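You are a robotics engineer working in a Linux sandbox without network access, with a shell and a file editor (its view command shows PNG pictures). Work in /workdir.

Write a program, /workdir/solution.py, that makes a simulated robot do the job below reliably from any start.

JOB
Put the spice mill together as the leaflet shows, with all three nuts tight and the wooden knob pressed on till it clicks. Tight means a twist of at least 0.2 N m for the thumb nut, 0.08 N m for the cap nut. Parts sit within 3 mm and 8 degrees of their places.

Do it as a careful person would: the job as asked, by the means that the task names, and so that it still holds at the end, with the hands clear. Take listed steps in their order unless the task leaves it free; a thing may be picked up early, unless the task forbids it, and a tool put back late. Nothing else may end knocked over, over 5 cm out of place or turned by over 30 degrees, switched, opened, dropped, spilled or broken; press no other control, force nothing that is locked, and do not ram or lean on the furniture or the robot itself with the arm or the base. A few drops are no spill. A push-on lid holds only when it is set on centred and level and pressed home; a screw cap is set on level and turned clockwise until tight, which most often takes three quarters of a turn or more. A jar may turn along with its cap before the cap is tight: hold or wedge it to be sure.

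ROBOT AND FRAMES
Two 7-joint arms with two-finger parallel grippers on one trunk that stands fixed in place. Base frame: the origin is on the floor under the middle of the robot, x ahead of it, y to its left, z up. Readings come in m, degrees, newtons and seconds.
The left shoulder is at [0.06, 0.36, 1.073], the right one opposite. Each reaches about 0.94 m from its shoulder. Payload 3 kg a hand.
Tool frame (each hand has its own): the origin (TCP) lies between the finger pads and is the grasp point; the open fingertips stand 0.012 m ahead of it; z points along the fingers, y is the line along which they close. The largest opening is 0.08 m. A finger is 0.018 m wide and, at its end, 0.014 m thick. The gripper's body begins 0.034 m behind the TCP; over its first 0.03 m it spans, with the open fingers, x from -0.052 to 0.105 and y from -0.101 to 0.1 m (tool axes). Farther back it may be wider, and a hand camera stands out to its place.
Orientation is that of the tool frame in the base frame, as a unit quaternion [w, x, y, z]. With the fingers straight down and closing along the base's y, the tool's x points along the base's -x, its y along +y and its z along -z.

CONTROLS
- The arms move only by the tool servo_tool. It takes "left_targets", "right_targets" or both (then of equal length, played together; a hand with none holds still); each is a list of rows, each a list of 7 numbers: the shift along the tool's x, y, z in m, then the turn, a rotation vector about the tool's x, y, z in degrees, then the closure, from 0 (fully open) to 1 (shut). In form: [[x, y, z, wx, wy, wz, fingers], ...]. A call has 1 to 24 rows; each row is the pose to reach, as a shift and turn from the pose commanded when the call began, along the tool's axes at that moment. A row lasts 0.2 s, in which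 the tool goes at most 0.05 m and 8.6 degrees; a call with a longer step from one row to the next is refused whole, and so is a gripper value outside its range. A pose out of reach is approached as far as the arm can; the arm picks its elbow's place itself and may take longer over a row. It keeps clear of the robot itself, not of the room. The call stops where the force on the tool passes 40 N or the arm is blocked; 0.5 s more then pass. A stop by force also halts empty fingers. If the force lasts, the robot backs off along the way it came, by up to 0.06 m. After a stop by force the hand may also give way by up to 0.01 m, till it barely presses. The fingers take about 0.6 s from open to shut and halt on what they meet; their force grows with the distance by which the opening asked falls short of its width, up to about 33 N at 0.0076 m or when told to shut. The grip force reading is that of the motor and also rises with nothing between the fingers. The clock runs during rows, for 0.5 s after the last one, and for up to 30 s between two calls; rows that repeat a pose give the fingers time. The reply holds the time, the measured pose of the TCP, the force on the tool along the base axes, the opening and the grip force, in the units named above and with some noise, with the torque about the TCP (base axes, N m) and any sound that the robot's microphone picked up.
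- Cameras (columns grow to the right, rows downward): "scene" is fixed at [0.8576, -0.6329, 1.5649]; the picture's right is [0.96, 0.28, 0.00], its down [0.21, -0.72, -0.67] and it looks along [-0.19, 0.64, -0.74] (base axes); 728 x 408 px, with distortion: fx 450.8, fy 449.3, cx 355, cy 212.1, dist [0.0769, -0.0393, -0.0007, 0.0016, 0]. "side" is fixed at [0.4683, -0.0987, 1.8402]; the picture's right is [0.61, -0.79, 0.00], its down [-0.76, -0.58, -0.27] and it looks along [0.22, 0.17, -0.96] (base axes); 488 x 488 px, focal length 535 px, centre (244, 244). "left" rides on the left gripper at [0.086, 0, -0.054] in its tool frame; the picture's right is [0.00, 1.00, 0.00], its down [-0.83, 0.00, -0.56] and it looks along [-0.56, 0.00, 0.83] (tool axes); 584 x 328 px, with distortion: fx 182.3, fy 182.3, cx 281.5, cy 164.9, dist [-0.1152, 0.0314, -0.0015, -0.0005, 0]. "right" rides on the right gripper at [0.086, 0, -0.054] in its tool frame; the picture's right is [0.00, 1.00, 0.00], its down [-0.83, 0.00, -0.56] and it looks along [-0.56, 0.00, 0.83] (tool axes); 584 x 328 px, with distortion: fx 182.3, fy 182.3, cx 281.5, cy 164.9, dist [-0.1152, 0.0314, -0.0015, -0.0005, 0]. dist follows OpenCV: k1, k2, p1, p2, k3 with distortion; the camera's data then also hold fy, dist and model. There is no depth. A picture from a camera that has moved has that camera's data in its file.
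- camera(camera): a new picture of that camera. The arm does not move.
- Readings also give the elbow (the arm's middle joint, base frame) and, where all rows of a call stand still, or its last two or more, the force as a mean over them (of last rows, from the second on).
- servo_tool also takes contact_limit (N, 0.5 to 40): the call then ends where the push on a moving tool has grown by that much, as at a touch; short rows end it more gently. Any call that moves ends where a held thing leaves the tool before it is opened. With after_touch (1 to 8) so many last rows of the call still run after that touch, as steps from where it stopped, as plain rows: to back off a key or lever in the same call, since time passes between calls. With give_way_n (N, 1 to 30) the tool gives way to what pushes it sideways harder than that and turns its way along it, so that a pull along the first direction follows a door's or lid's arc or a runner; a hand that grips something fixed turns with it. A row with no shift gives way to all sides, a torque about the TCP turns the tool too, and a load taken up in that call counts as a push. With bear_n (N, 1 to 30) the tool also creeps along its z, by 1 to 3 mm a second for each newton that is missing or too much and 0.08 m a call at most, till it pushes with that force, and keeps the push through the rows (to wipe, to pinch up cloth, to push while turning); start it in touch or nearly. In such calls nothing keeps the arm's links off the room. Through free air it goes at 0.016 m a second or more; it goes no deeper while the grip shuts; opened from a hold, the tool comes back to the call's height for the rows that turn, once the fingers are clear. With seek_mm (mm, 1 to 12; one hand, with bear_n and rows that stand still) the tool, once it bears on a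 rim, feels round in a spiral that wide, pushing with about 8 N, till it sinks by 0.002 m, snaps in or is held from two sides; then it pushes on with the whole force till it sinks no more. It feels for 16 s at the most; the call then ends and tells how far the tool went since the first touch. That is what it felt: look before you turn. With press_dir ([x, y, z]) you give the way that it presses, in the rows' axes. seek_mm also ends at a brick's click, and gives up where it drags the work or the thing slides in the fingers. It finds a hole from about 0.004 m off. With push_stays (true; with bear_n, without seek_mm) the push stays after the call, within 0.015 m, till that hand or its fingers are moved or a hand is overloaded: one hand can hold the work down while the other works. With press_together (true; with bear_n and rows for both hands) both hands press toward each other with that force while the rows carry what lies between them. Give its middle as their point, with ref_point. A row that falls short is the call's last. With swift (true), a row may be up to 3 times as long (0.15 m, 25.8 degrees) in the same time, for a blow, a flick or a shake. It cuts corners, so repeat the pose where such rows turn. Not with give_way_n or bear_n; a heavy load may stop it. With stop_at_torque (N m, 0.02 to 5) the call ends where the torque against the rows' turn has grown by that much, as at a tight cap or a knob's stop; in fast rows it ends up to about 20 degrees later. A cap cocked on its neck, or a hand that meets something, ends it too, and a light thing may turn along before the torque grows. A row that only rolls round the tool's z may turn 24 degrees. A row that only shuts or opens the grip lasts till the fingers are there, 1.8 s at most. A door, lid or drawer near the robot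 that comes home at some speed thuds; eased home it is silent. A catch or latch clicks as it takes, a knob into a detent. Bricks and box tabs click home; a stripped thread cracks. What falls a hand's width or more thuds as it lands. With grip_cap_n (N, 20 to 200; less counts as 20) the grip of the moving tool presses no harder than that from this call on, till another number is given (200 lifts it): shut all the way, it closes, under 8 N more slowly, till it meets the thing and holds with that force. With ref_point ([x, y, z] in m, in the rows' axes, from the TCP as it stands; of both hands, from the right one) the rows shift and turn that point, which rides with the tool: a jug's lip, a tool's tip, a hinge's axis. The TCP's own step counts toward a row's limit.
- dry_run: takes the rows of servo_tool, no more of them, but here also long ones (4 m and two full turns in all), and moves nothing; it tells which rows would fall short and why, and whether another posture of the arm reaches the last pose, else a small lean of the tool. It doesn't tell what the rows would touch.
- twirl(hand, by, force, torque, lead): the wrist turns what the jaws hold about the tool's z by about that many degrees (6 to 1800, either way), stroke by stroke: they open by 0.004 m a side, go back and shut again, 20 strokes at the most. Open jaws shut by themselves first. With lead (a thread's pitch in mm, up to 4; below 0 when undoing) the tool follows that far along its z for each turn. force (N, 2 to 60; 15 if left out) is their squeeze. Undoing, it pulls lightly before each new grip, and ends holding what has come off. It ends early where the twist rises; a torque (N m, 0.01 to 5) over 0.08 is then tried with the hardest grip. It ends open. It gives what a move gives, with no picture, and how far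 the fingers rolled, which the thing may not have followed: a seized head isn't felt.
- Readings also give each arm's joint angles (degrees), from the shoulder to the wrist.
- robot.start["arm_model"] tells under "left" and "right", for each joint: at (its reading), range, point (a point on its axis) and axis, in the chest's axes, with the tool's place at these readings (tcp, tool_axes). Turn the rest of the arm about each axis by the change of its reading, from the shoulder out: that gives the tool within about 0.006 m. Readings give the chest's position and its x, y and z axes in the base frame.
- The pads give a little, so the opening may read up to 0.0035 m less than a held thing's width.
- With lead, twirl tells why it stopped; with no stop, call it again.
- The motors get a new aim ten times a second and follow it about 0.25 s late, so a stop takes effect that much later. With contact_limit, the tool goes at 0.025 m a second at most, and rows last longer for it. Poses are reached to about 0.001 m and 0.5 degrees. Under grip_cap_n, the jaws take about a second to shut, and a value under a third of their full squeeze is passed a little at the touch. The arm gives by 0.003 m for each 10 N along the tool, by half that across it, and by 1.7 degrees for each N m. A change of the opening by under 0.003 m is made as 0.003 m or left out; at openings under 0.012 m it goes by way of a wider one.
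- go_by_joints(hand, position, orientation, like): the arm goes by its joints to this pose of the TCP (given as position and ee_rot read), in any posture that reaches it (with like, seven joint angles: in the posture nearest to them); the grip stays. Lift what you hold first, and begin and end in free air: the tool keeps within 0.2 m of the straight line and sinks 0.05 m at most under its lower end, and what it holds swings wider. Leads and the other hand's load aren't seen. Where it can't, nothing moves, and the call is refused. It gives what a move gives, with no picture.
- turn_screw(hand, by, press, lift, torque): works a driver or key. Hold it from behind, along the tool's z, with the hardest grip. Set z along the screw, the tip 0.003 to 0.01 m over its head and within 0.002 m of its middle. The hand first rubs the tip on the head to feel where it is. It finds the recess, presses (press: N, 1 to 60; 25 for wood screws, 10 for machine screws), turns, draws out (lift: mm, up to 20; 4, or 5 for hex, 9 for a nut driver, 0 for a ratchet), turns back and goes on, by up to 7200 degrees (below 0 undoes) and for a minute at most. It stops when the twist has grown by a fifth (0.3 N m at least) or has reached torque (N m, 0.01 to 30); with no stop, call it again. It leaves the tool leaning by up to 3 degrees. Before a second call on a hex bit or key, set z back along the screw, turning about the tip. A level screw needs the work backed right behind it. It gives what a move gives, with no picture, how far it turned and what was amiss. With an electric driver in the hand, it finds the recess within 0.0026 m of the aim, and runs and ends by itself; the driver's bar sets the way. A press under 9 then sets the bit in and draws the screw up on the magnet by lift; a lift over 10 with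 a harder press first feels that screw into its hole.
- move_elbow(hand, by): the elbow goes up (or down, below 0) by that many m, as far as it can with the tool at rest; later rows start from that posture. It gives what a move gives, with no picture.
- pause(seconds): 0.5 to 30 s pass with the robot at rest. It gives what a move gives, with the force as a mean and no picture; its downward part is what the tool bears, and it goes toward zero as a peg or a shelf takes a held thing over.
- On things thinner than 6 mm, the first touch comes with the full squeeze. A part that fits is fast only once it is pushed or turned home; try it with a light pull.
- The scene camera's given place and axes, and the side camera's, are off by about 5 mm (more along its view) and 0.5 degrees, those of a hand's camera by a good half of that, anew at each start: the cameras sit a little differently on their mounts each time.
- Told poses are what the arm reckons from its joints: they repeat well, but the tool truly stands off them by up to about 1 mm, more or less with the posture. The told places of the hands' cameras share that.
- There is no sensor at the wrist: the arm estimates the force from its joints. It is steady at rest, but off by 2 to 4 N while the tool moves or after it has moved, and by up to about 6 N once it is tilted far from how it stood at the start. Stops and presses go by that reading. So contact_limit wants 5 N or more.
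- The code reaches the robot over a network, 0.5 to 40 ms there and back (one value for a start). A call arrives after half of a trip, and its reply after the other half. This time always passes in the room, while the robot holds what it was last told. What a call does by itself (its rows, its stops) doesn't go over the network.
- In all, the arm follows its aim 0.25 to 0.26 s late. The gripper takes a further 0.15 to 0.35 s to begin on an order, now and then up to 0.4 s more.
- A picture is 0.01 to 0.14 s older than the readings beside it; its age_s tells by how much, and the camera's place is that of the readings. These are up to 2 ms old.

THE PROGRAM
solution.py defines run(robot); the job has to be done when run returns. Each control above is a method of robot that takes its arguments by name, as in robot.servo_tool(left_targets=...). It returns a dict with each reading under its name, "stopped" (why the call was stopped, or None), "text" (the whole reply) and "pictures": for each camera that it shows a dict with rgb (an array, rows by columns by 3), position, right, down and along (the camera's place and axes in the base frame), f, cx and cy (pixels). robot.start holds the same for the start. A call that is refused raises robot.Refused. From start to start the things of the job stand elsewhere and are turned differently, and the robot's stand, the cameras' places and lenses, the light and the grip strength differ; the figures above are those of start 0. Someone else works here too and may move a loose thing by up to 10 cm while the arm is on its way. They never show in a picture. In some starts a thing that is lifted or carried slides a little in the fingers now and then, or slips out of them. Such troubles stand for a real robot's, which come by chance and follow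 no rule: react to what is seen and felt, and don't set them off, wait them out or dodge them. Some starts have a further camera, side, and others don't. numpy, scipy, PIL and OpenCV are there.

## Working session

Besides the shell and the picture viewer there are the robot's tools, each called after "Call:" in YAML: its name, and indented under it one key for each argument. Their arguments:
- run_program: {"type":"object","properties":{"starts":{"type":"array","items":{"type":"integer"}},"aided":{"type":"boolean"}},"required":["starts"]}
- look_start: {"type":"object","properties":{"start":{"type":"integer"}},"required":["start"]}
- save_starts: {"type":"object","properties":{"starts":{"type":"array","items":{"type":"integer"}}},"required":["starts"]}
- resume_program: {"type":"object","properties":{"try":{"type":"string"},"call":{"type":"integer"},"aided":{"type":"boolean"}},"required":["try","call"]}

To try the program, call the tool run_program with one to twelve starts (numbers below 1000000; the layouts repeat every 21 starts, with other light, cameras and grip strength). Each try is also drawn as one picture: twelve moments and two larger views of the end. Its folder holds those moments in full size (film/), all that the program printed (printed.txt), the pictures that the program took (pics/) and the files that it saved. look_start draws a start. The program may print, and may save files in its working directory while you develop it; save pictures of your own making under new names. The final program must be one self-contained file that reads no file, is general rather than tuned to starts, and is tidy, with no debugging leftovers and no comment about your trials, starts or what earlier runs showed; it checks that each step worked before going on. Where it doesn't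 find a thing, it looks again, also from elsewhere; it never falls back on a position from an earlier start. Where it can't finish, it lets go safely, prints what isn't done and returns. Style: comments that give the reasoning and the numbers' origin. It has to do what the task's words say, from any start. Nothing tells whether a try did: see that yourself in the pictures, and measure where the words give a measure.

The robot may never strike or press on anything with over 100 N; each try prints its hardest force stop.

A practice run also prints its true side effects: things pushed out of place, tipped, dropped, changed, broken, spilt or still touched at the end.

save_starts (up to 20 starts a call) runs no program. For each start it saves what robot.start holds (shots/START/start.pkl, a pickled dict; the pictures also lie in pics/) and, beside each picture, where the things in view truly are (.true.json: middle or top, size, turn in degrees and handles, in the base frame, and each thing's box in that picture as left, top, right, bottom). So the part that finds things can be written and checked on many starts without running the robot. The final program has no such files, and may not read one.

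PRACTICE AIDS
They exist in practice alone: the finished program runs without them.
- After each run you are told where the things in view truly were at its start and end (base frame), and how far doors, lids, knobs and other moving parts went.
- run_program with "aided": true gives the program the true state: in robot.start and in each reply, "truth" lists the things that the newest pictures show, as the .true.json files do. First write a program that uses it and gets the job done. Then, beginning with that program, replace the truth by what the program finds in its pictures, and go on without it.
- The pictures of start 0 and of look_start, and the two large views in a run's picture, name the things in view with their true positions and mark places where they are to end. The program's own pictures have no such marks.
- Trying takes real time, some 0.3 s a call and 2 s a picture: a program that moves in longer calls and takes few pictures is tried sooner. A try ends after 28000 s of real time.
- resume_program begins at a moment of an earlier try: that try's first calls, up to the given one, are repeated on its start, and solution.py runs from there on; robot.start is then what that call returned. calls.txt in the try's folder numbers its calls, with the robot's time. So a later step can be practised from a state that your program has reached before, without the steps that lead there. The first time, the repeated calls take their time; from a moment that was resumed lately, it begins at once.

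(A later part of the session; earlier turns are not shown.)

```bash
cd /workdir && cat src/e_plan.py src/f_find.py
```

```text
class Hold:
    """A way to hold a part: the tool's pose in the part's axes, the part's width there, and the turns
    about the part's own axis at which the same hold can be taken. cost ranks it among the others."""

    def __init__(self, tool, width, turns, cost):
        self.tool, self.width, self.turns, self.cost = tool, width, turns, cost


ALL_ROUND = range(0, 360, 10)


def pinches(width, point, tilts, turns=ALL_ROUND, toward=0, cost=0.0):
    """Holds with upright pads and the TCP at point. The first tilt is the best."""
    return [Hold(Pose(point, pointing(toward, tilt)), width, turns, cost + abs(tilt - tilts[0]) / 15) for tilt in tilts]


class Part:
    """One thing on the table. period is the turn after which it looks the same (10 stands for round) and seat
    its place in the case's axes. Counted from that place upward, it begins to go over the shaft or a stud
    at entry, can last catch on something at ledge, and is let go at short. girths tell where it can be pinched
    when it has fallen over: a point, the line of the pinch (None: across its axis) and the width there."""

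    def __init__(self, name, shape, material, period, seat=None, entry=0, ledge=0, short=0, holds=(), girths=()):
        self.name, self.shape, self.material, self.period = name, shape, material, period
        self.seat = None if seat is None else Pose(seat)
        self.entry, self.ledge, self.short = entry, ledge, short
        self.holds, self.spare_holds, self.girths = holds, (), girths
        self.pose, self.taken_from = None, None
        self.seated, self.astray = False, False  # astray: it may have fallen over

    @property
    def tipped(self):
        return self.pose.lean > 12

    @cached_property
    def rests(self):
        """Ring, bridge and spacer are the same either way up."""
        return [rest for rest in rests(self.shape, self.period) if rest.lean < 170 or self.shape not in (RING, BRIDGE, SPACER)]


def make_parts():
    """All things, the large and plainly coloured ones first: in this order they are looked for."""
    # At a tilt of 35 degrees the hand's camera looks straight down, past the held part onto its seat.
    # A tilted fingertip's lowest corner lies 15 mm under the TCP; the heights keep it 1.5 mm or more over the table
    # and over what lies round the seat. Cone and ring go 80 mm down the shaft, which passes the palm at 42 degrees.
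    tilts, along_bar = (35, 45, 25, 15), (10, 0, 20, 30, 40, -10, -20)
    # The hopper is wider than the jaws, so they take its wall, which leans by 21 degrees, at the rim.
    rim = [Hold(Pose([-38.5, 0, 38.9], turn(Y, -21) @ pointing(side, 38)), 4.0, ALL_ROUND, 0) for side in (-90, 90)]
    bar = [hold for x in (-28, 0, 28) for hold in pinches(26, (x, 0, 16.7), along_bar, (0, 180))]
    hub = pinches(23.6, (0, 0, 16.7), along_bar, (-20, -10, 0, 10, 20, 160, 170, 180, 190, 200))

    def girths(level, width, height):
        return [((0, 0, level), None, width), ((0, 0, height / 2), Z, height)]

    def thumb_nut(name, stud):
        return Part(name, NUT, "brass", 10, (stud, 0, 150), 10, 10, 6, pinches(26.8, (0, 0, 19), (*tilts, 0)), girths(10, 26.8, 15))

    parts = [Part("case", CASE, "dark wood", 360), Part("leaflet", LEAFLET, None, 360),
             Part("hopper", HOPPER, "brass", 10, (0, 0, 97), 95, 8, 0, rim, [((0, 0, 5), None, 60)]),
             Part("holder", HOLDER, "pale wood", 90),
             Part("shaft", SHAFT, "steel", 60, (0, 0, 60.5), 20, 20, 0, pinches(9.4, (0, 0, 100), tilts), [((0, 0, 98), None, 9.4)]),
             Part("drawer", DRAWER, "pale wood", 360, (0, -52, 14), 0, 0, 0, pinches(59, (0, -4.5, 30), (45, 35), [0], 90),
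                  [((0, 41, 14), X, 52), ((0, 12, 24), X, 52), ((0, 81.5, 30), Y, 3.5)]),
             Part("bridge", BRIDGE, "iron", 180, (0, 0, 140), 52, 20, 0, bar),
             Part("crank", CRANK, "red", 360, (0, 0, 172), 20, 9, 0, hub, [((85, 0, 22), X, 5.5)]),
             Part("spacer", SPACER, "blue", 10, (0, 0, 160), 32, 11, 0, pinches(27.8, (0, 0, 17), tilts), girths(6, 27.8, 12)),
             Part("ring", RING, "steel", 60, (0, 0, 84), 108, 9, 0, pinches(44.6, (0, -6, 26), (42, 50), range(0, 360, 60), 90), [((0, 0, 10.6), None, 48)]),
             Part("bush", BUSH, "bronze", 10, (0, 0, 140), 52, 10, 0, pinches(23.4, (0, 0, 26.5), tilts), girths(15, 23.4, 20)),
             thumb_nut("thumb nut", STUDS[0]), thumb_nut("second thumb nut", STUDS[1]),
             # The crank's far end gives by 10 mm under a light push, so the knob goes below its seat.
             Part("knob", KNOB, "pale wood", 10, (85, 0, 182), 16, 5, -5, pinches(25.8, (0, 0, 33), tilts), girths(26, 25.8, 34)),
             Part("cap nut", CAP, "iron", 10, (0, 0, 182), 10, 10, 6, pinches(26.2, (0, 0, 19), (*tilts, 0)), girths(8, 26.2, 21)),
             # Held low on its taper, the cone is let go on the shaft's hexagon and slides the rest of the way.
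             Part("cone", CONE, "steel", 60, (0, 0, 84), 108, 17, 6, pinches(25.5, (-6, 0, 21), (42, 50), range(0, 360, 5)), girths(9, 26.5, 24.4))]
    parts = {part.name: part for part in parts}
    parts["crank"].spare_holds = [hold for toward in range(0, 360, 30) for hold in pinches(5.9, (85, 0, 27), (35, 45), [0], toward)]
    return parts


def fallen_holds(part):
    """The holds on a part that has fallen over. The pad's middle is at a girth or, near the table, its lowest corner."""
    holds, axis = [], part.pose.R[:, 2]
    for point, line, width in part.girths:
        if line is not None:
            lines = [part.pose.R @ line] * int(abs(part.pose.R[2] @ line) < 0.4)
        else:
            lines = [np.cross(Z, axis)] if flat(axis) > 0.5 else [heading(angle) for angle in range(0, 180, 30)]
        # Beyond these tilts the camera or the housing opposite it meets the table.
        for across, side, tilt in itertools.product(lines, (-90, 90), (-30, -15, 0, 20, 35, 50)):
            R, corner = pointing(bearing(across) + side, tilt), np.array([-9 * np.sign(tilt), 0, 12])
            inward = np.array([0, 0, 4]) - corner
            on_pad = corner + inward * min(1, (part.pose(point)[2] - TABLE - 1.5) / (R @ inward)[2])
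            holds.append(Hold(part.pose.inverse() @ Pose(part.pose(point) - R @ on_pad, R), width, [0], 0))
    return holds


def hand_boxes(opening):
    """The hand as boxes (lowest and highest corner) in the tool's axes; the fingertips come first."""
    half = opening / 2
    fingers = [((-x, half, z0), (x, half + y, z1)) for x, y, z0, z1 in
               ((9, 14, -9, 12), (9.5, 17.5, -14, -9), (10, 21.5, -19, -14), (11, 26, -36, -19))]
    boxes = [box for low, high in fingers for box in ((low, high), ((low[0], -high[1], low[2]), (high[0], -low[1], high[2])))]
    return np.array(boxes + [((-17, -101, -70), (17, 101, -34)), ((-32, -103, -110), (32, 103, -70)),  # palm
                             ((-53, -35, -95), (-17, 35, -44)),  # the housing opposite the camera
                             ((17, -16, -80), (80, 16, -65)), ((78, -14, -80), (106, 14, -46)),  # camera
                             ((-50, -50, -260), (50, 50, -110))], float)  # wrist


def gap(pose, boxes, cloud, within=25.0):
    """The least distance, up to within, between boxes that stand at pose and the points of cloud."""
    points = pose.inverse()(cloud)
    points = points[((points > boxes[:, 0].min(0) - within) & (points < boxes[:, 1].max(0) + within)).all(1)]
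    for low, high in boxes if len(points) else ():
        outside = np.maximum(np.maximum(low - points, points - high), 0)
        within = min(within, float(np.sqrt(np.einsum("ij,ij->i", outside, outside).min())))
    return within


def wrist_of(arm, tool):
    back = arm.shoulder - tool.p
    return tool.p - tool.R[:, 2] * 207 + 88 * unit(back - tool.R[:, 2] * (back @ tool.R[:, 2]))


def wrist_gap(arm, tool, cloud):
    """The wrist's joints fill a ball of 75 mm."""
    return float(np.linalg.norm(cloud - wrist_of(arm, tool), axis=1).min(initial=500.0)) - 75


def headroom(tool, boxes):
    """How far the lowest corner of boxes, which stand at tool, is over the table."""
    return tool(np.stack([np.where(corner, boxes[:, 1], boxes[:, 0]) for corner in itertools.product((0, 1), repeat=3)]))[..., 2].min() - TABLE


def room(arm, tool, opening, cloud, way=Z):
    """The least gap between the hand and the points of cloud or the table, as it comes to tool from along way."""
    boxes = hand_boxes(opening)
    cloud = cloud[np.hypot(*(cloud - tool.p)[:, :2].T) < 330]
    gaps = [gap(tool.shifted(way * lift), boxes, cloud, 10) for lift in (0, 8, 20, 40, 70, 110)]
    return min(headroom(tool, boxes[8:]), wrist_gap(arm, tool, cloud), *gaps)


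def wrist_bend(arm, tool):
    """Roughly the sixth joint's angle with the elbow up, from the upper arm's 327 mm and the forearm's 393 mm."""
    out = heading(bearing(tool.p - arm.shoulder))
    wrist = wrist_of(arm, tool) - arm.shoulder
    span = np.linalg.norm(wrist)
    inner = np.arccos(np.clip((393 ** 2 + span ** 2 - 327 ** 2) / (2 * 393 * span), -1, 1))
    return 78 + np.degrees(np.arcsin(wrist[2] / span) - inner - np.arctan2(tool.R[:, 2] @ out, -tool.R[2, 2]))


def strain(arm, tool):
    """How ill a pose suits the arm; infinite where it is out of reach, near the wrist's dead zone or too far from upright."""
    length = max(stretch(arm.shoulder, tool.shifted(Z * lift)) for lift in (0, 60))
    twist = (arm.winding(tool) - bearing(tool.p - arm.shoulder)) * arm.side
    if length > 714 or not -35 < twist < 290 or tool.lean < 118 or abs(tool.R[2, 1]) > 0.5:
        return np.inf
    # The sixth joint ends at -33 degrees; near that the elbow has to swing far out.
    return max(length - 690, 0) / 10 + abs(twist - 10) / 60 + max(-18 - wrist_bend(arm, tool), 0) / 6


def effort(arm, tool, opening, cloud, way=Z, wanted=7.0):
    """The cost of bringing the hand to tool: its strain, and each millimetre of room that is lacking."""
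    cost = strain(arm, tool)
    if cost < np.inf:
        free = room(arm, tool, opening, cloud, way)
        cost += max(wanted - free, 0) if free > 1.2 else np.inf
    return cost


class Plan:
    """One move of a part: the arm, the tool's pose in the part's axes, the jaws' width and where the part goes."""

    def __init__(self, cost, arm, grip, width, goal):
        self.cost, self.arm, self.grip, self.width, self.goal = cost, arm, grip, width, goal


def opening_for(width):
    return min(80.0, width + 16)


def grips(arms, part, pose, cloud, holds):
    """The holds that can be taken on part at pose, as {(arm, hold): {turn: cost}}."""
    holds = [hold for hold in holds if gap(hold.tool, hand_boxes(0)[8:], part.shape.skin) > 3]
    found = {(arm, hold): {angle: effort(arm, pose @ Pose.upright((0, 0, 0), angle) @ hold.tool, opening_for(hold.width), cloud)
                           for angle in hold.turns} for arm in arms for hold in holds}
    found = {key: {angle: cost for angle, cost in costs.items() if cost < np.inf} for key, costs in found.items()}
    return {key: costs for key, costs in found.items() if costs}


def plans(part, takes, goal, cloud, way=Z):
    """The moves that bring part from one of the grips in takes to goal, or to a pose that looks like it; best first."""
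    found = []
    for (arm, hold), costs in takes.items():
        placing = {}
        for (angle, cost), spin in itertools.product(costs.items(), range(0, 360, part.period)):
            total = (angle + spin) % 360
            if total not in placing:
                placing[total] = effort(arm, goal @ Pose.upright((0, 0, 0), total) @ hold.tool, hold.width + 5, cloud, way, 5.0)
            if placing[total] < np.inf:
                found.append((cost + placing[total] + hold.cost, arm, hold, angle, spin))
    found.sort(key=lambda option: option[0])
    return [Plan(cost, arm, Pose.upright((0, 0, 0), angle) @ hold.tool, hold.width, goal.turned(Z, spin))
            for cost, arm, hold, angle, spin in found[:200]]


def ramp(values, zero, one):
    return np.clip((values - zero) / (one - zero), 0, 1)


def hued(centre, width, least, most=2.0):
    return lambda hue, saturation, _: (np.exp(-0.5 * (wrap(hue - centre) / width) ** 2) * ramp(saturation, least - 0.15, least)
                                       * ramp(saturation, most + 0.2, most))


# How much a pixel's hue, saturation and brightness look like each material. Glints on metal are paler and yellower.
MATERIALS = {"dark wood": hued(21, 6, 0.35), "pale wood": hued(34, 5, 0.28, 0.52), "red": hued(2, 8, 0.4), "blue": hued(220, 15, 0.3),
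             "brass": lambda *tones: np.maximum(hued(40, 5, 0.55)(*tones), hued(57, 7, 0.25)(*tones)),
             "bronze": lambda *tones: np.maximum(hued(22, 5, 0.4)(*tones), hued(32, 5, 0.3)(*tones) * ramp(tones[2], 0.8, 1)),
             "iron": lambda _, saturation, light: ramp(saturation, 0.3, 0.18) * ramp(light, 0.65, 0.45),
             "steel": lambda _, saturation, light: ramp(saturation, 0.25, 0.14) * ramp(abs(light - 1), 0.1, 0.3) * ramp(light, 0.15, 0.35),
             "table": lambda _, saturation, light: ramp(saturation, 0.25, 0.12) * ramp(light, 0.55, 0.85)}
# The table top as far as the arms get, in cells of 2 mm.
CELL = 2.0
CELLS = np.stack(np.meshgrid(np.arange(500, 1060, CELL), np.arange(-520, 560, CELL), [TABLE], indexing="ij"), -1)[:, :, 0]


def stencil(points):
    """A filter that is 1 in all over the footprint of points, and one that is so over a band round it."""
    half = int(np.hypot(*points[:, :2].T).max() / CELL) + 6
    inside = np.zeros((2 * half + 1,) * 2, np.uint8)
    inside[tuple(np.rint(points[:, :2].T / CELL).astype(int) + half)] = 1
    inside = cv2.morphologyEx(inside, cv2.MORPH_CLOSE, np.ones((3, 3), np.uint8))
    filled = np.uint8(binary_fill_holes(inside))
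    band = grown(filled, 4) - grown(filled, 1)
    return np.float32(inside / inside.sum()), np.float32(band / band.sum())


class Search:
    """Looks for one part in several views, among the pixels that the (shape, pose) pairs in hiding leave open."""

    def __init__(self, views, part, hiding):
        self.views, self.part, self.hiding = views, part, hiding
        self.layers = [np.float32(np.dstack([MATERIALS[part.material](*view.tones), 1 - MATERIALS["table"](*view.tones), np.ones(view.rgb.shape[:2])])
                                  * view.uncovered(hiding)[..., None]) for view in views]

    def swept(self, level):
        """The part's colour, and all that isn't table, laid onto a plane over the table.
        What truly lies in that plane falls onto itself from every view."""
        points, total = cv2.resize(CELLS, None, fx=0.25, fy=0.25, interpolation=cv2.INTER_AREA) + Z * level, 0
        for view, layers in zip(self.views, self.layers):
            pixels, weight = (cv2.resize(np.float32(coarse), CELLS.shape[1::-1]) for coarse in (view.project(points), view.worth(points)))
            total = total + cv2.remap(layers, pixels, None, cv2.INTER_LINEAR) * weight[..., None]
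        return (total[..., i] / (total[..., 2] + 0.05) for i in (0, 1))

    def guesses(self, rest, near):
        """Poses at the three best places for the footprint of the part at rest, each with the yaws that fit there."""
        skin = rest(self.part.shape.skin)
        colour, clutter = self.swept(np.percentile(skin[:, 2], 70))
        yaws = np.arange(0, self.part.period if rest.lean < 1 or rest.lean > 179 else 360, 10 if np.ptp(skin) > 60 else 15)
        scores = np.array([cv2.filter2D(colour, -1, inside) - 0.4 * cv2.filter2D(colour + clutter, -1, band)
                           for inside, band in (stencil(skin @ turn(Z, yaw).T) for yaw in yaws)])
        best = scores.max(0) * (1 if near is None else np.hypot(*(CELLS - near)[..., :2].T).T < 50)
        peaks = np.argwhere((best == maximum_filter(best, 13)) & (best > max(0.03, 0.6 * best.max())))
        for i, j in sorted(peaks, key=lambda peak: -best[tuple(peak)])[:3]:
            window = np.s_[max(i - 5, 0):i + 6, max(j - 5, 0):j + 6]
            for yaw, score in zip(yaws, scores):
                if score[window].max() > 0.85 * best[i, j]:
                    yield Pose.upright(CELLS[window].reshape(-1, 3)[score[window].argmax()], yaw) @ rest

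    def judge(self, pose, reach=4):
        """Fit the edges from a guess; returns the merit, from 0 to 1, and the pose. Edges and colour count alike."""
        shape = self.part.shape
        middle, skin = pose(shape.middle), pose(shape.skin[::7])
        hiding = [(other, place) for other, place in self.hiding if flat(place.p - middle) < 200]
        worth = [view.shows(skin, hiding).mean() * view.worth(middle) for view in self.views]
        chosen = [i for i in np.argsort(worth)[-3:] if worth[i] > 0.3 * max(worth)]
        spins = self.part.period > 10 or 1 < pose.lean < 179
        pose, quality = fit([self.views[i] for i in chosen], shape, pose, on_top(reach) + [("spin", Z, 8, middle)] * spins, hiding)
        inside, outside = np.zeros(3), np.zeros(3)
        for i in chosen:
            mask = self.views[i].silhouette(shape, pose)
            inside += self.layers[i][mask > 0].sum(0)
            outside += self.layers[i][grown(mask, 4) > grown(mask, 1)].sum(0)
        return (quality + inside[0] / (inside[2] + 1) - outside[0] / (outside[2] + 1)) / 2, pose

    def best(self, rests, near=None):
        return max((self.judge(pose) for rest in rests for pose in self.guesses(rest, near)), key=lambda found: found[0], default=(0, None))


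def find_leaflet(views, hiding):
    """The leaflet's pose, or None: on its plane, and on no other, the print from all views falls together."""
    details = []
    for view in views:
        grey = np.log(view.rgb.mean(2) + 10)
        details.append((cv2.GaussianBlur(grey, (0, 0), 1.5) - cv2.GaussianBlur(grey, (0, 0), 6)) * view.uncovered(hiding))
    board = np.stack(np.meshgrid(np.arange(-500, 501, 5.0), [0], np.arange(25, 130, 5.0)), -1)[0]

    def agreement(pose):
        seen = np.array([cv2.remap(detail, np.float32(view.project(pose(board))), None, cv2.INTER_LINEAR) for view, detail in zip(views, details)])
        return np.maximum(seen.sum(0) ** 2 - (seen ** 2).sum(0), 0).sum(1), (seen.sum(0) ** 2).sum() / (seen ** 2).sum()

    def standing(x, yaw):
        return Pose([x, 0, TABLE], turn(Z, yaw) @ turn(X, -LEAFLET_LEAN))

    x, yaw = max(itertools.product(range(860, 1050, 6), range(-110, -69, 3)), key=lambda option: agreement(standing(*option))[1])
    pose = max((standing(x + dx, yaw + by) for dx in range(-4, 5, 2) for by in (-1.5, 0, 1.5)), key=lambda pose: agreement(pose)[1])
    columns, gain = agreement(pose)
    middle = np.convolve(np.sqrt(columns), np.ones(83), "same").argmax()
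    return pose @ Pose(X * board[middle, 0, 0]) if gain > 2 else None
```

```bash
cd /workdir && cat src/g_bench.py src/h_eyes.py
```

```text
class Mishap(Exception):
    """A step went wrong in a way that another attempt may put right."""


class Bench:
    """What stands on the table, and the arms' moves among it."""

    def __init__(self, robot):
        self.robot, self.parts = robot, make_parts()
        self.arms, self.case = [Arm(robot, "left"), Arm(robot, "right")], self.parts["case"]
        self.working = list(self.arms)  # the arms that are not parked

    def standing(self, *but):
        return [part for part in self.parts.values() if part.pose is not None and part not in but]

    def loose(self, *but):
        return [part for part in self.standing(*but) if part.holds and not part.seated]

    def cloud(self, *but):
        return np.vstack([np.zeros((0, 3)), *(part.pose(part.shape.skin) for part in self.standing(*but))])

    def hiding(self, part, within=np.inf):
        """The neighbours that may hide some of part."""
        return [(other.shape, other.pose) for other in self.standing(part) if within == np.inf or flat(other.pose.p - part.pose.p) < within]

    def move_case(self, pose):
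        """Take a new pose of the case; what is mounted on it goes along."""
        change = pose @ self.case.pose.inverse()
        for part in self.standing():
            if part.seated or part is self.case:
                part.pose = change @ part.pose

    def clearance(self, arm, tool, cloud):
        """The least gap between the hand with its load, at tool, and the points of cloud. A loose part
        may have been moved meanwhile, so the table counts as 30 mm higher."""
        cloud, boxes = cloud[cloud[:, 2] > tool.p[2] - 150], hand_boxes(arm.width)
        least = min(headroom(tool, boxes) - 30, gap(tool, boxes, cloud), wrist_gap(arm, tool, cloud))
        if arm.load:
            shape, pose = arm.load.shape, tool @ arm.held
            least = min(least, pose(shape.points)[:, 2].min() - TABLE - 30, gap(pose, np.array([[shape.low, shape.high]]), cloud))
        return least

    def route(self, arm, start, goal):
        """The stations from start to goal: up, across at the lowest level that clears everything by 15 mm, and down."""
        cloud = self.cloud(arm.load)
        for level in range(int(min(start.p[2], goal.p[2])), 1120, 15):
            a, b = (pose.shifted(Z * max(0, level - pose.p[2])) for pose in (start, goal))
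            if all(self.clearance(arm, tool, cloud) >= 15 for tool in arm.drawn_in(a, b)):
                break
        return [pose for before, pose in zip((start, a, b), (a, b, goal)) if np.linalg.norm(pose.p - before.p) + pose.angle_to(before) > 0.5]

    def aloft(self, arm, pose):
        """pose, raised to where a move by the joints clears the mill and the leaflet: it may sink by 50 mm and stray by 200."""
        pose = pose.shifted(Z * max(0, 1070 - pose.p[2]))
        while pose.p[0] > 760 or stretch(arm.shoulder, pose) > 690:
            pose = pose.shifted(-10 * heading(bearing(pose.p - arm.shoulder)))
        return pose

    def go(self, arm, goal, *then):
        """Bring the tool to goal, in a posture from which it can go on through then. Straight moves let
        the elbow wander and may wind the wrist up to its stops; a move by the joints puts that right."""
        joints = arm.read("joint angles")
        if abs(joints[2]) > 60 or abs(joints[4]) > 110 or not arm.can(*self.route(arm, arm.pose, goal), *then):
            self.note("unwind", arm, joints)
            arm.move(*self.route(arm, arm.pose, self.aloft(arm, arm.pose)))
            if arm.reply["stopped"]:
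                raise Mishap(f"the {arm.name} arm was held up on its way")
            arm.unwind(self.aloft(arm, goal))
            self.note("unwound", arm, arm.read("joint angles"))
        if arm.load and arm.empty or not arm.move(*self.route(arm, arm.pose, goal)):
            raise Mishap(f"the {arm.name} arm was held up on its way")

    def travel(self, arm, goal, *then):
        """As go, with the other arm out of the way."""
        for other in [other for other in self.working if other is not arm]:
            self.park(other)
        self.working = [arm]
        self.go(arm, goal, *then)

    def park(self, arm):
        """Take the arm off the table, to its own side."""
        toward = np.clip(arm.winding(arm.pose) * arm.side, 70, 180) * arm.side
        self.go(arm, Pose([610, 430 * arm.side, 1090], pointing(toward)))
        self.working = [other for other in self.working if other is not arm]


def eye_pose(target, distance, toward, tilt):
    """The tool's pose that puts target in the middle of the hand camera's picture."""
    R = pointing(toward, tilt)
    return Pose(target - R @ (CAMERA.p + CAMERA.R[:, 2] * distance), R)


class Eyes(Bench):
    """Finding things with the hands' cameras."""

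    # A thing that is there has a merit of 0.6 to 0.9, a chance likeness one of 0.35 at most.
    FOUND = 0.45

    def __init__(self, robot):
        super().__init__(robot)
        self.calibrated, self.ground = False, None  # ground: where things have stood, so that there is table for sure
        self.setbacks = 0  # the failed attempts at the step in hand

    def view_from(self, arm, pose):
        """A picture from pose, or from as near it as reach and room allow."""
        cloud = self.cloud(arm.load)
        while stretch(arm.shoulder, pose) > 700 or self.clearance(arm, pose, cloud) < 15:
            pose = pose.shifted(-5 * heading(bearing(pose.p - arm.shoulder)) if stretch(arm.shoulder, pose) > 700 else Z * 5)
        self.travel(arm, pose)
        return arm.look()

    def sweep(self, arm):
        """Six views of the arm's half of the table from 300 mm over it. Each setback shifts them, to see round what hid a thing."""
        aside = (0, 45, -45)[self.setbacks % 3]
        ys = [55 + arm.side * out + aside for out in (350, 205, 60)]
        arm.fingers(80)
        return [self.view_from(arm, Pose([x, y, 975], pointing(0, tilt))) for x, tilt, row in ((676, 20, ys), (780, 35, ys[::-1])) for y in row]

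    def calibrate(self, arm, sweep):
        """Find how the arm's camera truly sits on its mount. Four views of the case with the wrist turned
        differently tell its shift; those of the sweep, which have the case off to one side, tell its roll."""
        case, out = self.case.pose, bearing(self.case.pose.p - arm.shoulder)
        views = [self.view_from(arm, eye_pose(case([0, 0, 100]), distance, out + twist * arm.side, tilt))
                 for twist, tilt, distance in ((0, 45, 200), (0, 20, 220), (90, 0, 210), (180, 0, 210))]
        for view in views:
            view.camera = view.told
        # Each view alone finds the case off by the camera's shift, turned as the camera was.
        seen = [fit([view], CASE, case, [*on_top(10), ("slide", Z, 10)])[0].p for view in views]
        solution = np.linalg.lstsq(np.vstack([np.c_[np.eye(3, 2), -view.told.R] for view in views]), np.concatenate(seen - Z * TABLE), rcond=None)[0]
        mount, case, _ = fit_mount(views, Pose(solution[2:]), CASE, Pose([*solution[:2], TABLE], case.R), (2.5, 1.5, 1.0))
        arm.mount, case, quality = fit_mount(views + sweep, mount, CASE, case, (4, 2.5, 1.5, 1.0, 0.8))
        self.note("mount", arm, case, quality)
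        if quality < 0.6:
            raise Mishap("the case was not seen well")
        self.move_case(case)
        return views

    def find_case(self, views):
        search = Search(views, self.case, [(part.shape, part.pose) for part in self.standing() if part.shape is LEAFLET])
        merit, pose = search.judge(self.case.pose) if self.calibrated else (0, None)
        if merit < self.FOUND:
            merit, pose = search.best(self.case.rests[:1])
        self.note("found", self.case, merit, pose)
        if merit < 0.3:
            raise Mishap("the case was not found")
        # From above it looks the same both ways round; the drawer's slot is on the side that can be worked from.
        pose = pose.turned(Z, 180 * (pose.R[0, 1] < 0))
        self.case.pose = self.case.pose or pose
        self.move_case(pose)

    def examine(self, part, near):
        """Find out how part lies, from three close views of the place near."""
        arm = min(self.arms, key=lambda arm: flat(near - arm.shoulder) + 60 * (arm not in self.working))
        out, spot = bearing(near - arm.shoulder), np.array([*near[:2], TABLE])
        arm.fingers(80)
        views = [self.view_from(arm, eye_pose(spot + heading(out + way) * 55, 160, out, 38)) for way in (180, 75, -75)]
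        merit, pose = Search(views, part, self.hiding(part)).best(part.rests, spot)
        self.note("examined", part, merit, pose, views)
        part.pose, part.astray = (pose, False) if merit > self.FOUND else (None, True)

    def find(self, views, part):
        """Look for part all over the table. What may have fallen over, or is in doubt, gets a closer look."""
        search = Search(views, part, self.hiding(part))
        merit, pose = (0, None) if part.astray or part.shape is SHAFT else search.best(part.rests[:1])
        if merit > self.FOUND + 0.1:
            part.pose = pose
        else:
            merit, pose = search.best(part.rests)
            if merit > 0.2:
                self.examine(part, pose(part.shape.middle))
        self.note("found", part, merit, part.pose)

    def survey(self):
        """Look over the whole table, and take the place of everything that isn't mounted anew."""
        sweeps = {arm: self.sweep(arm) for arm in self.arms[::-1]}
        views = [view for sweep in sweeps.values() for view in sweep]
        self.note("survey", views)
        self.find_case(views)
        if not self.calibrated:
            ahead = [self.calibrate(arm, sweeps[arm])[0] for arm in self.arms]
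            self.parts["leaflet"].pose = find_leaflet(ahead + [view for sweep in sweeps.values() for view in sweep[3:]], [(CASE, self.case.pose)])
            self.calibrated = True
        wanted = [part for part in self.parts.values() if part.material and part is not self.case and not part.seated]
        for part in wanted:
            if part.pose is not None and not self.over_seat(part):
                merit, pose = Search(views, part, self.hiding(part)).judge(part.pose)
                part.pose = pose if merit > self.FOUND else None
        # What is astray comes last, when all else is accounted for.
        for part in sorted(wanted, key=lambda part: part.astray):
            if part.pose is None and part.shape is SHAFT and self.parts["holder"].pose is not None:
                standing = self.parts["holder"].pose.shifted(Z * 7)
                merit, pose = Search(views, part, self.hiding(part)).judge(standing)
                self.note("found", part, merit, pose)
                part.pose = standing if merit > 0.3 else None
            if part.pose is None:
                self.find(views, part)
        self.ground = self.ground or Delaunay(self.cloud(self.parts["leaflet"])[::20, :2])

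    def confirm(self, arm, part, reach):
        """Look at part from where the hand is, and take its place from that picture."""
        yaw = reach if part.period > 90 or part.tipped else {CONE: 30, RING: 8}.get(part.shape) if reach > 3 else None
        view, middle = arm.look(), part.pose(part.shape.middle)
        guesses = [part.pose] + [part.pose.turned(Z, 180, part.pose([41.5, 0, 0]))] * (part.shape is CRANK and reach > 3 and not part.tipped)
        pose, quality = max((fit([view], part.shape, guess, on_top(reach) + [("spin", Z, yaw, middle)] * (yaw is not None), self.hiding(part, 130))
                             for guess in guesses), key=lambda found: found[1])
        self.note("confirm", view, part, pose, quality)
        # After a setback the part has just been found again, so a poor view of it is believed sooner.
        if quality < max(0.5 - 0.06 * self.setbacks, 0.3):
            raise Mishap(f"the {part.name} is not where it was")
        part.pose = pose

    def see_case(self, view, reach=3, hiding=()):
        """Take the case's place anew, as this view has it."""
        case, quality = fit([view], CASE, self.case.pose, on_top(reach, reach / 2), [*hiding, *self.hiding(self.case, 100)])
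        self.note("case", case.p - self.case.pose.p, case.yaw - self.case.pose.yaw, quality)
        if quality < 0.55:
            raise Mishap("the case is not where it was")
        self.move_case(case)
        return view

    def sight(self, arm):
        """Measure the held part and the case in one picture, so that the camera's own errors cancel."""
        part, view, tool = arm.load, arm.look(), arm.pose
        pads = unit(tool.R[:, 1] * [1, 1, 0])
        freedoms = [("slide", np.cross(pads, Z), 3), ("slide", pads, 1)] + [("spin", Z, 2)] * (part.shape in (CRANK, BRIDGE, DRAWER))
        pose, quality = fit([view], part.shape, tool @ arm.held, freedoms)
        # Its height shows only in its size, so a slide in the fingers is believed only where it fits clearly better.
        slid, slid_quality = fit([view], part.shape, (tool @ arm.held).shifted(-Z * 3), [*freedoms, ("slide", Z, 6)])
        self.note("sight", view, arm, pose, quality, slid, slid_quality)
        if slid.p[2] < pose.p[2] - 3 and slid_quality > quality + 0.12:
            pose, quality = slid, slid_quality
        arm.held = tool.inverse() @ pose
        if quality < 0.3:
            raise Mishap(f"the {part.name} sits askew in the fingers")
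        self.see_case(view, 4, [(part.shape, pose)])

    def overlook(self, arm, height):
        """A view of the mill at that height, from 30 degrees off the vertical and clear of the fingers."""
        out = bearing(self.case.pose.p - arm.shoulder) + (10 + 15 * (self.setbacks % 2)) * arm.side
        return self.view_from(arm, eye_pose(self.case.pose([0, 0, max(height, 110)]) - heading(out) * 70, 170, out, 45))

    def seat_of(self, part):
        """Where part belongs, in the case's axes. Cone and crank are keyed to the shaft, and the knob goes with the crank."""
        if part.shape is KNOB and self.parts["crank"].seated:
            return self.case.pose.inverse() @ self.parts["crank"].pose @ Pose([85, 0, 10])
        if part.shape in (CONE, CRANK) and self.parts["shaft"].seated:
            return part.seat.turned(Z, wrap(self.parts["shaft"].pose.yaw - self.case.pose.yaw, 60))
        return part.seat

    def over_seat(self, part):
        return part.entry > 0 and flat(part.pose.p - self.case.pose(self.seat_of(part).p)) < 10 and part.pose.p[2] > TABLE + 50

    def inspect(self, arm, part):
        """See how high part, let go over its seat, has come to rest; it counts as seated, as caught higher up, or as astray."""
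        view = self.see_case(self.overlook(arm, part.seat.p[2]))
        # A nut stays on the start of its thread until it is turned.
        rest = Pose.upright(self.case.pose(self.seat_of(part).p + Z * 6 * (part.shape in (NUT, CAP))), part.pose.yaw)
        start, freedoms = rest.shifted(Z * 6), [("slide", Z, 14)]
        if part.shape is CRANK:  # without the cap nut its far end droops by up to 13 degrees
            start, freedoms = start.turned(rest.R[:, 1], 7), [*freedoms, ("spin", rest.R[:, 1], 7), ("spin", Z, 4)]
        pose, quality = fit([view], part.shape, start, freedoms, self.hiding(part, 130))
        high = pose.p[2] - rest.p[2]
        self.note("inspect", view, part, pose, high, quality)
        part.seated, part.astray = quality > 0.35 and high < 4, quality <= 0.35
        part.pose = None if part.astray else Pose.upright(rest.p + Z * high * (not part.seated), pose.yaw)

    def see_crank(self, view, reach):
        """Take the turn of the mounted crank anew."""
        crank, knob = self.parts["crank"], self.parts["knob"]
        hiding = [(part.shape, part.pose) for part in self.standing(crank) if part.seated and part.pose.p[2] > crank.pose.p[2]]
        pose, quality = fit([view], CRANK, crank.pose, [("spin", Z, reach), ("spin", crank.pose.R[:, 1], 2)], hiding)
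        self.note("confirm", view, crank, pose, quality)
        if quality < 0.4:
            raise Mishap("the crank is not where it was")
        crank.pose = Pose.upright(pose.p, pose.yaw)
        if knob.seated:
            knob.pose = self.case.pose @ self.seat_of(knob)
```

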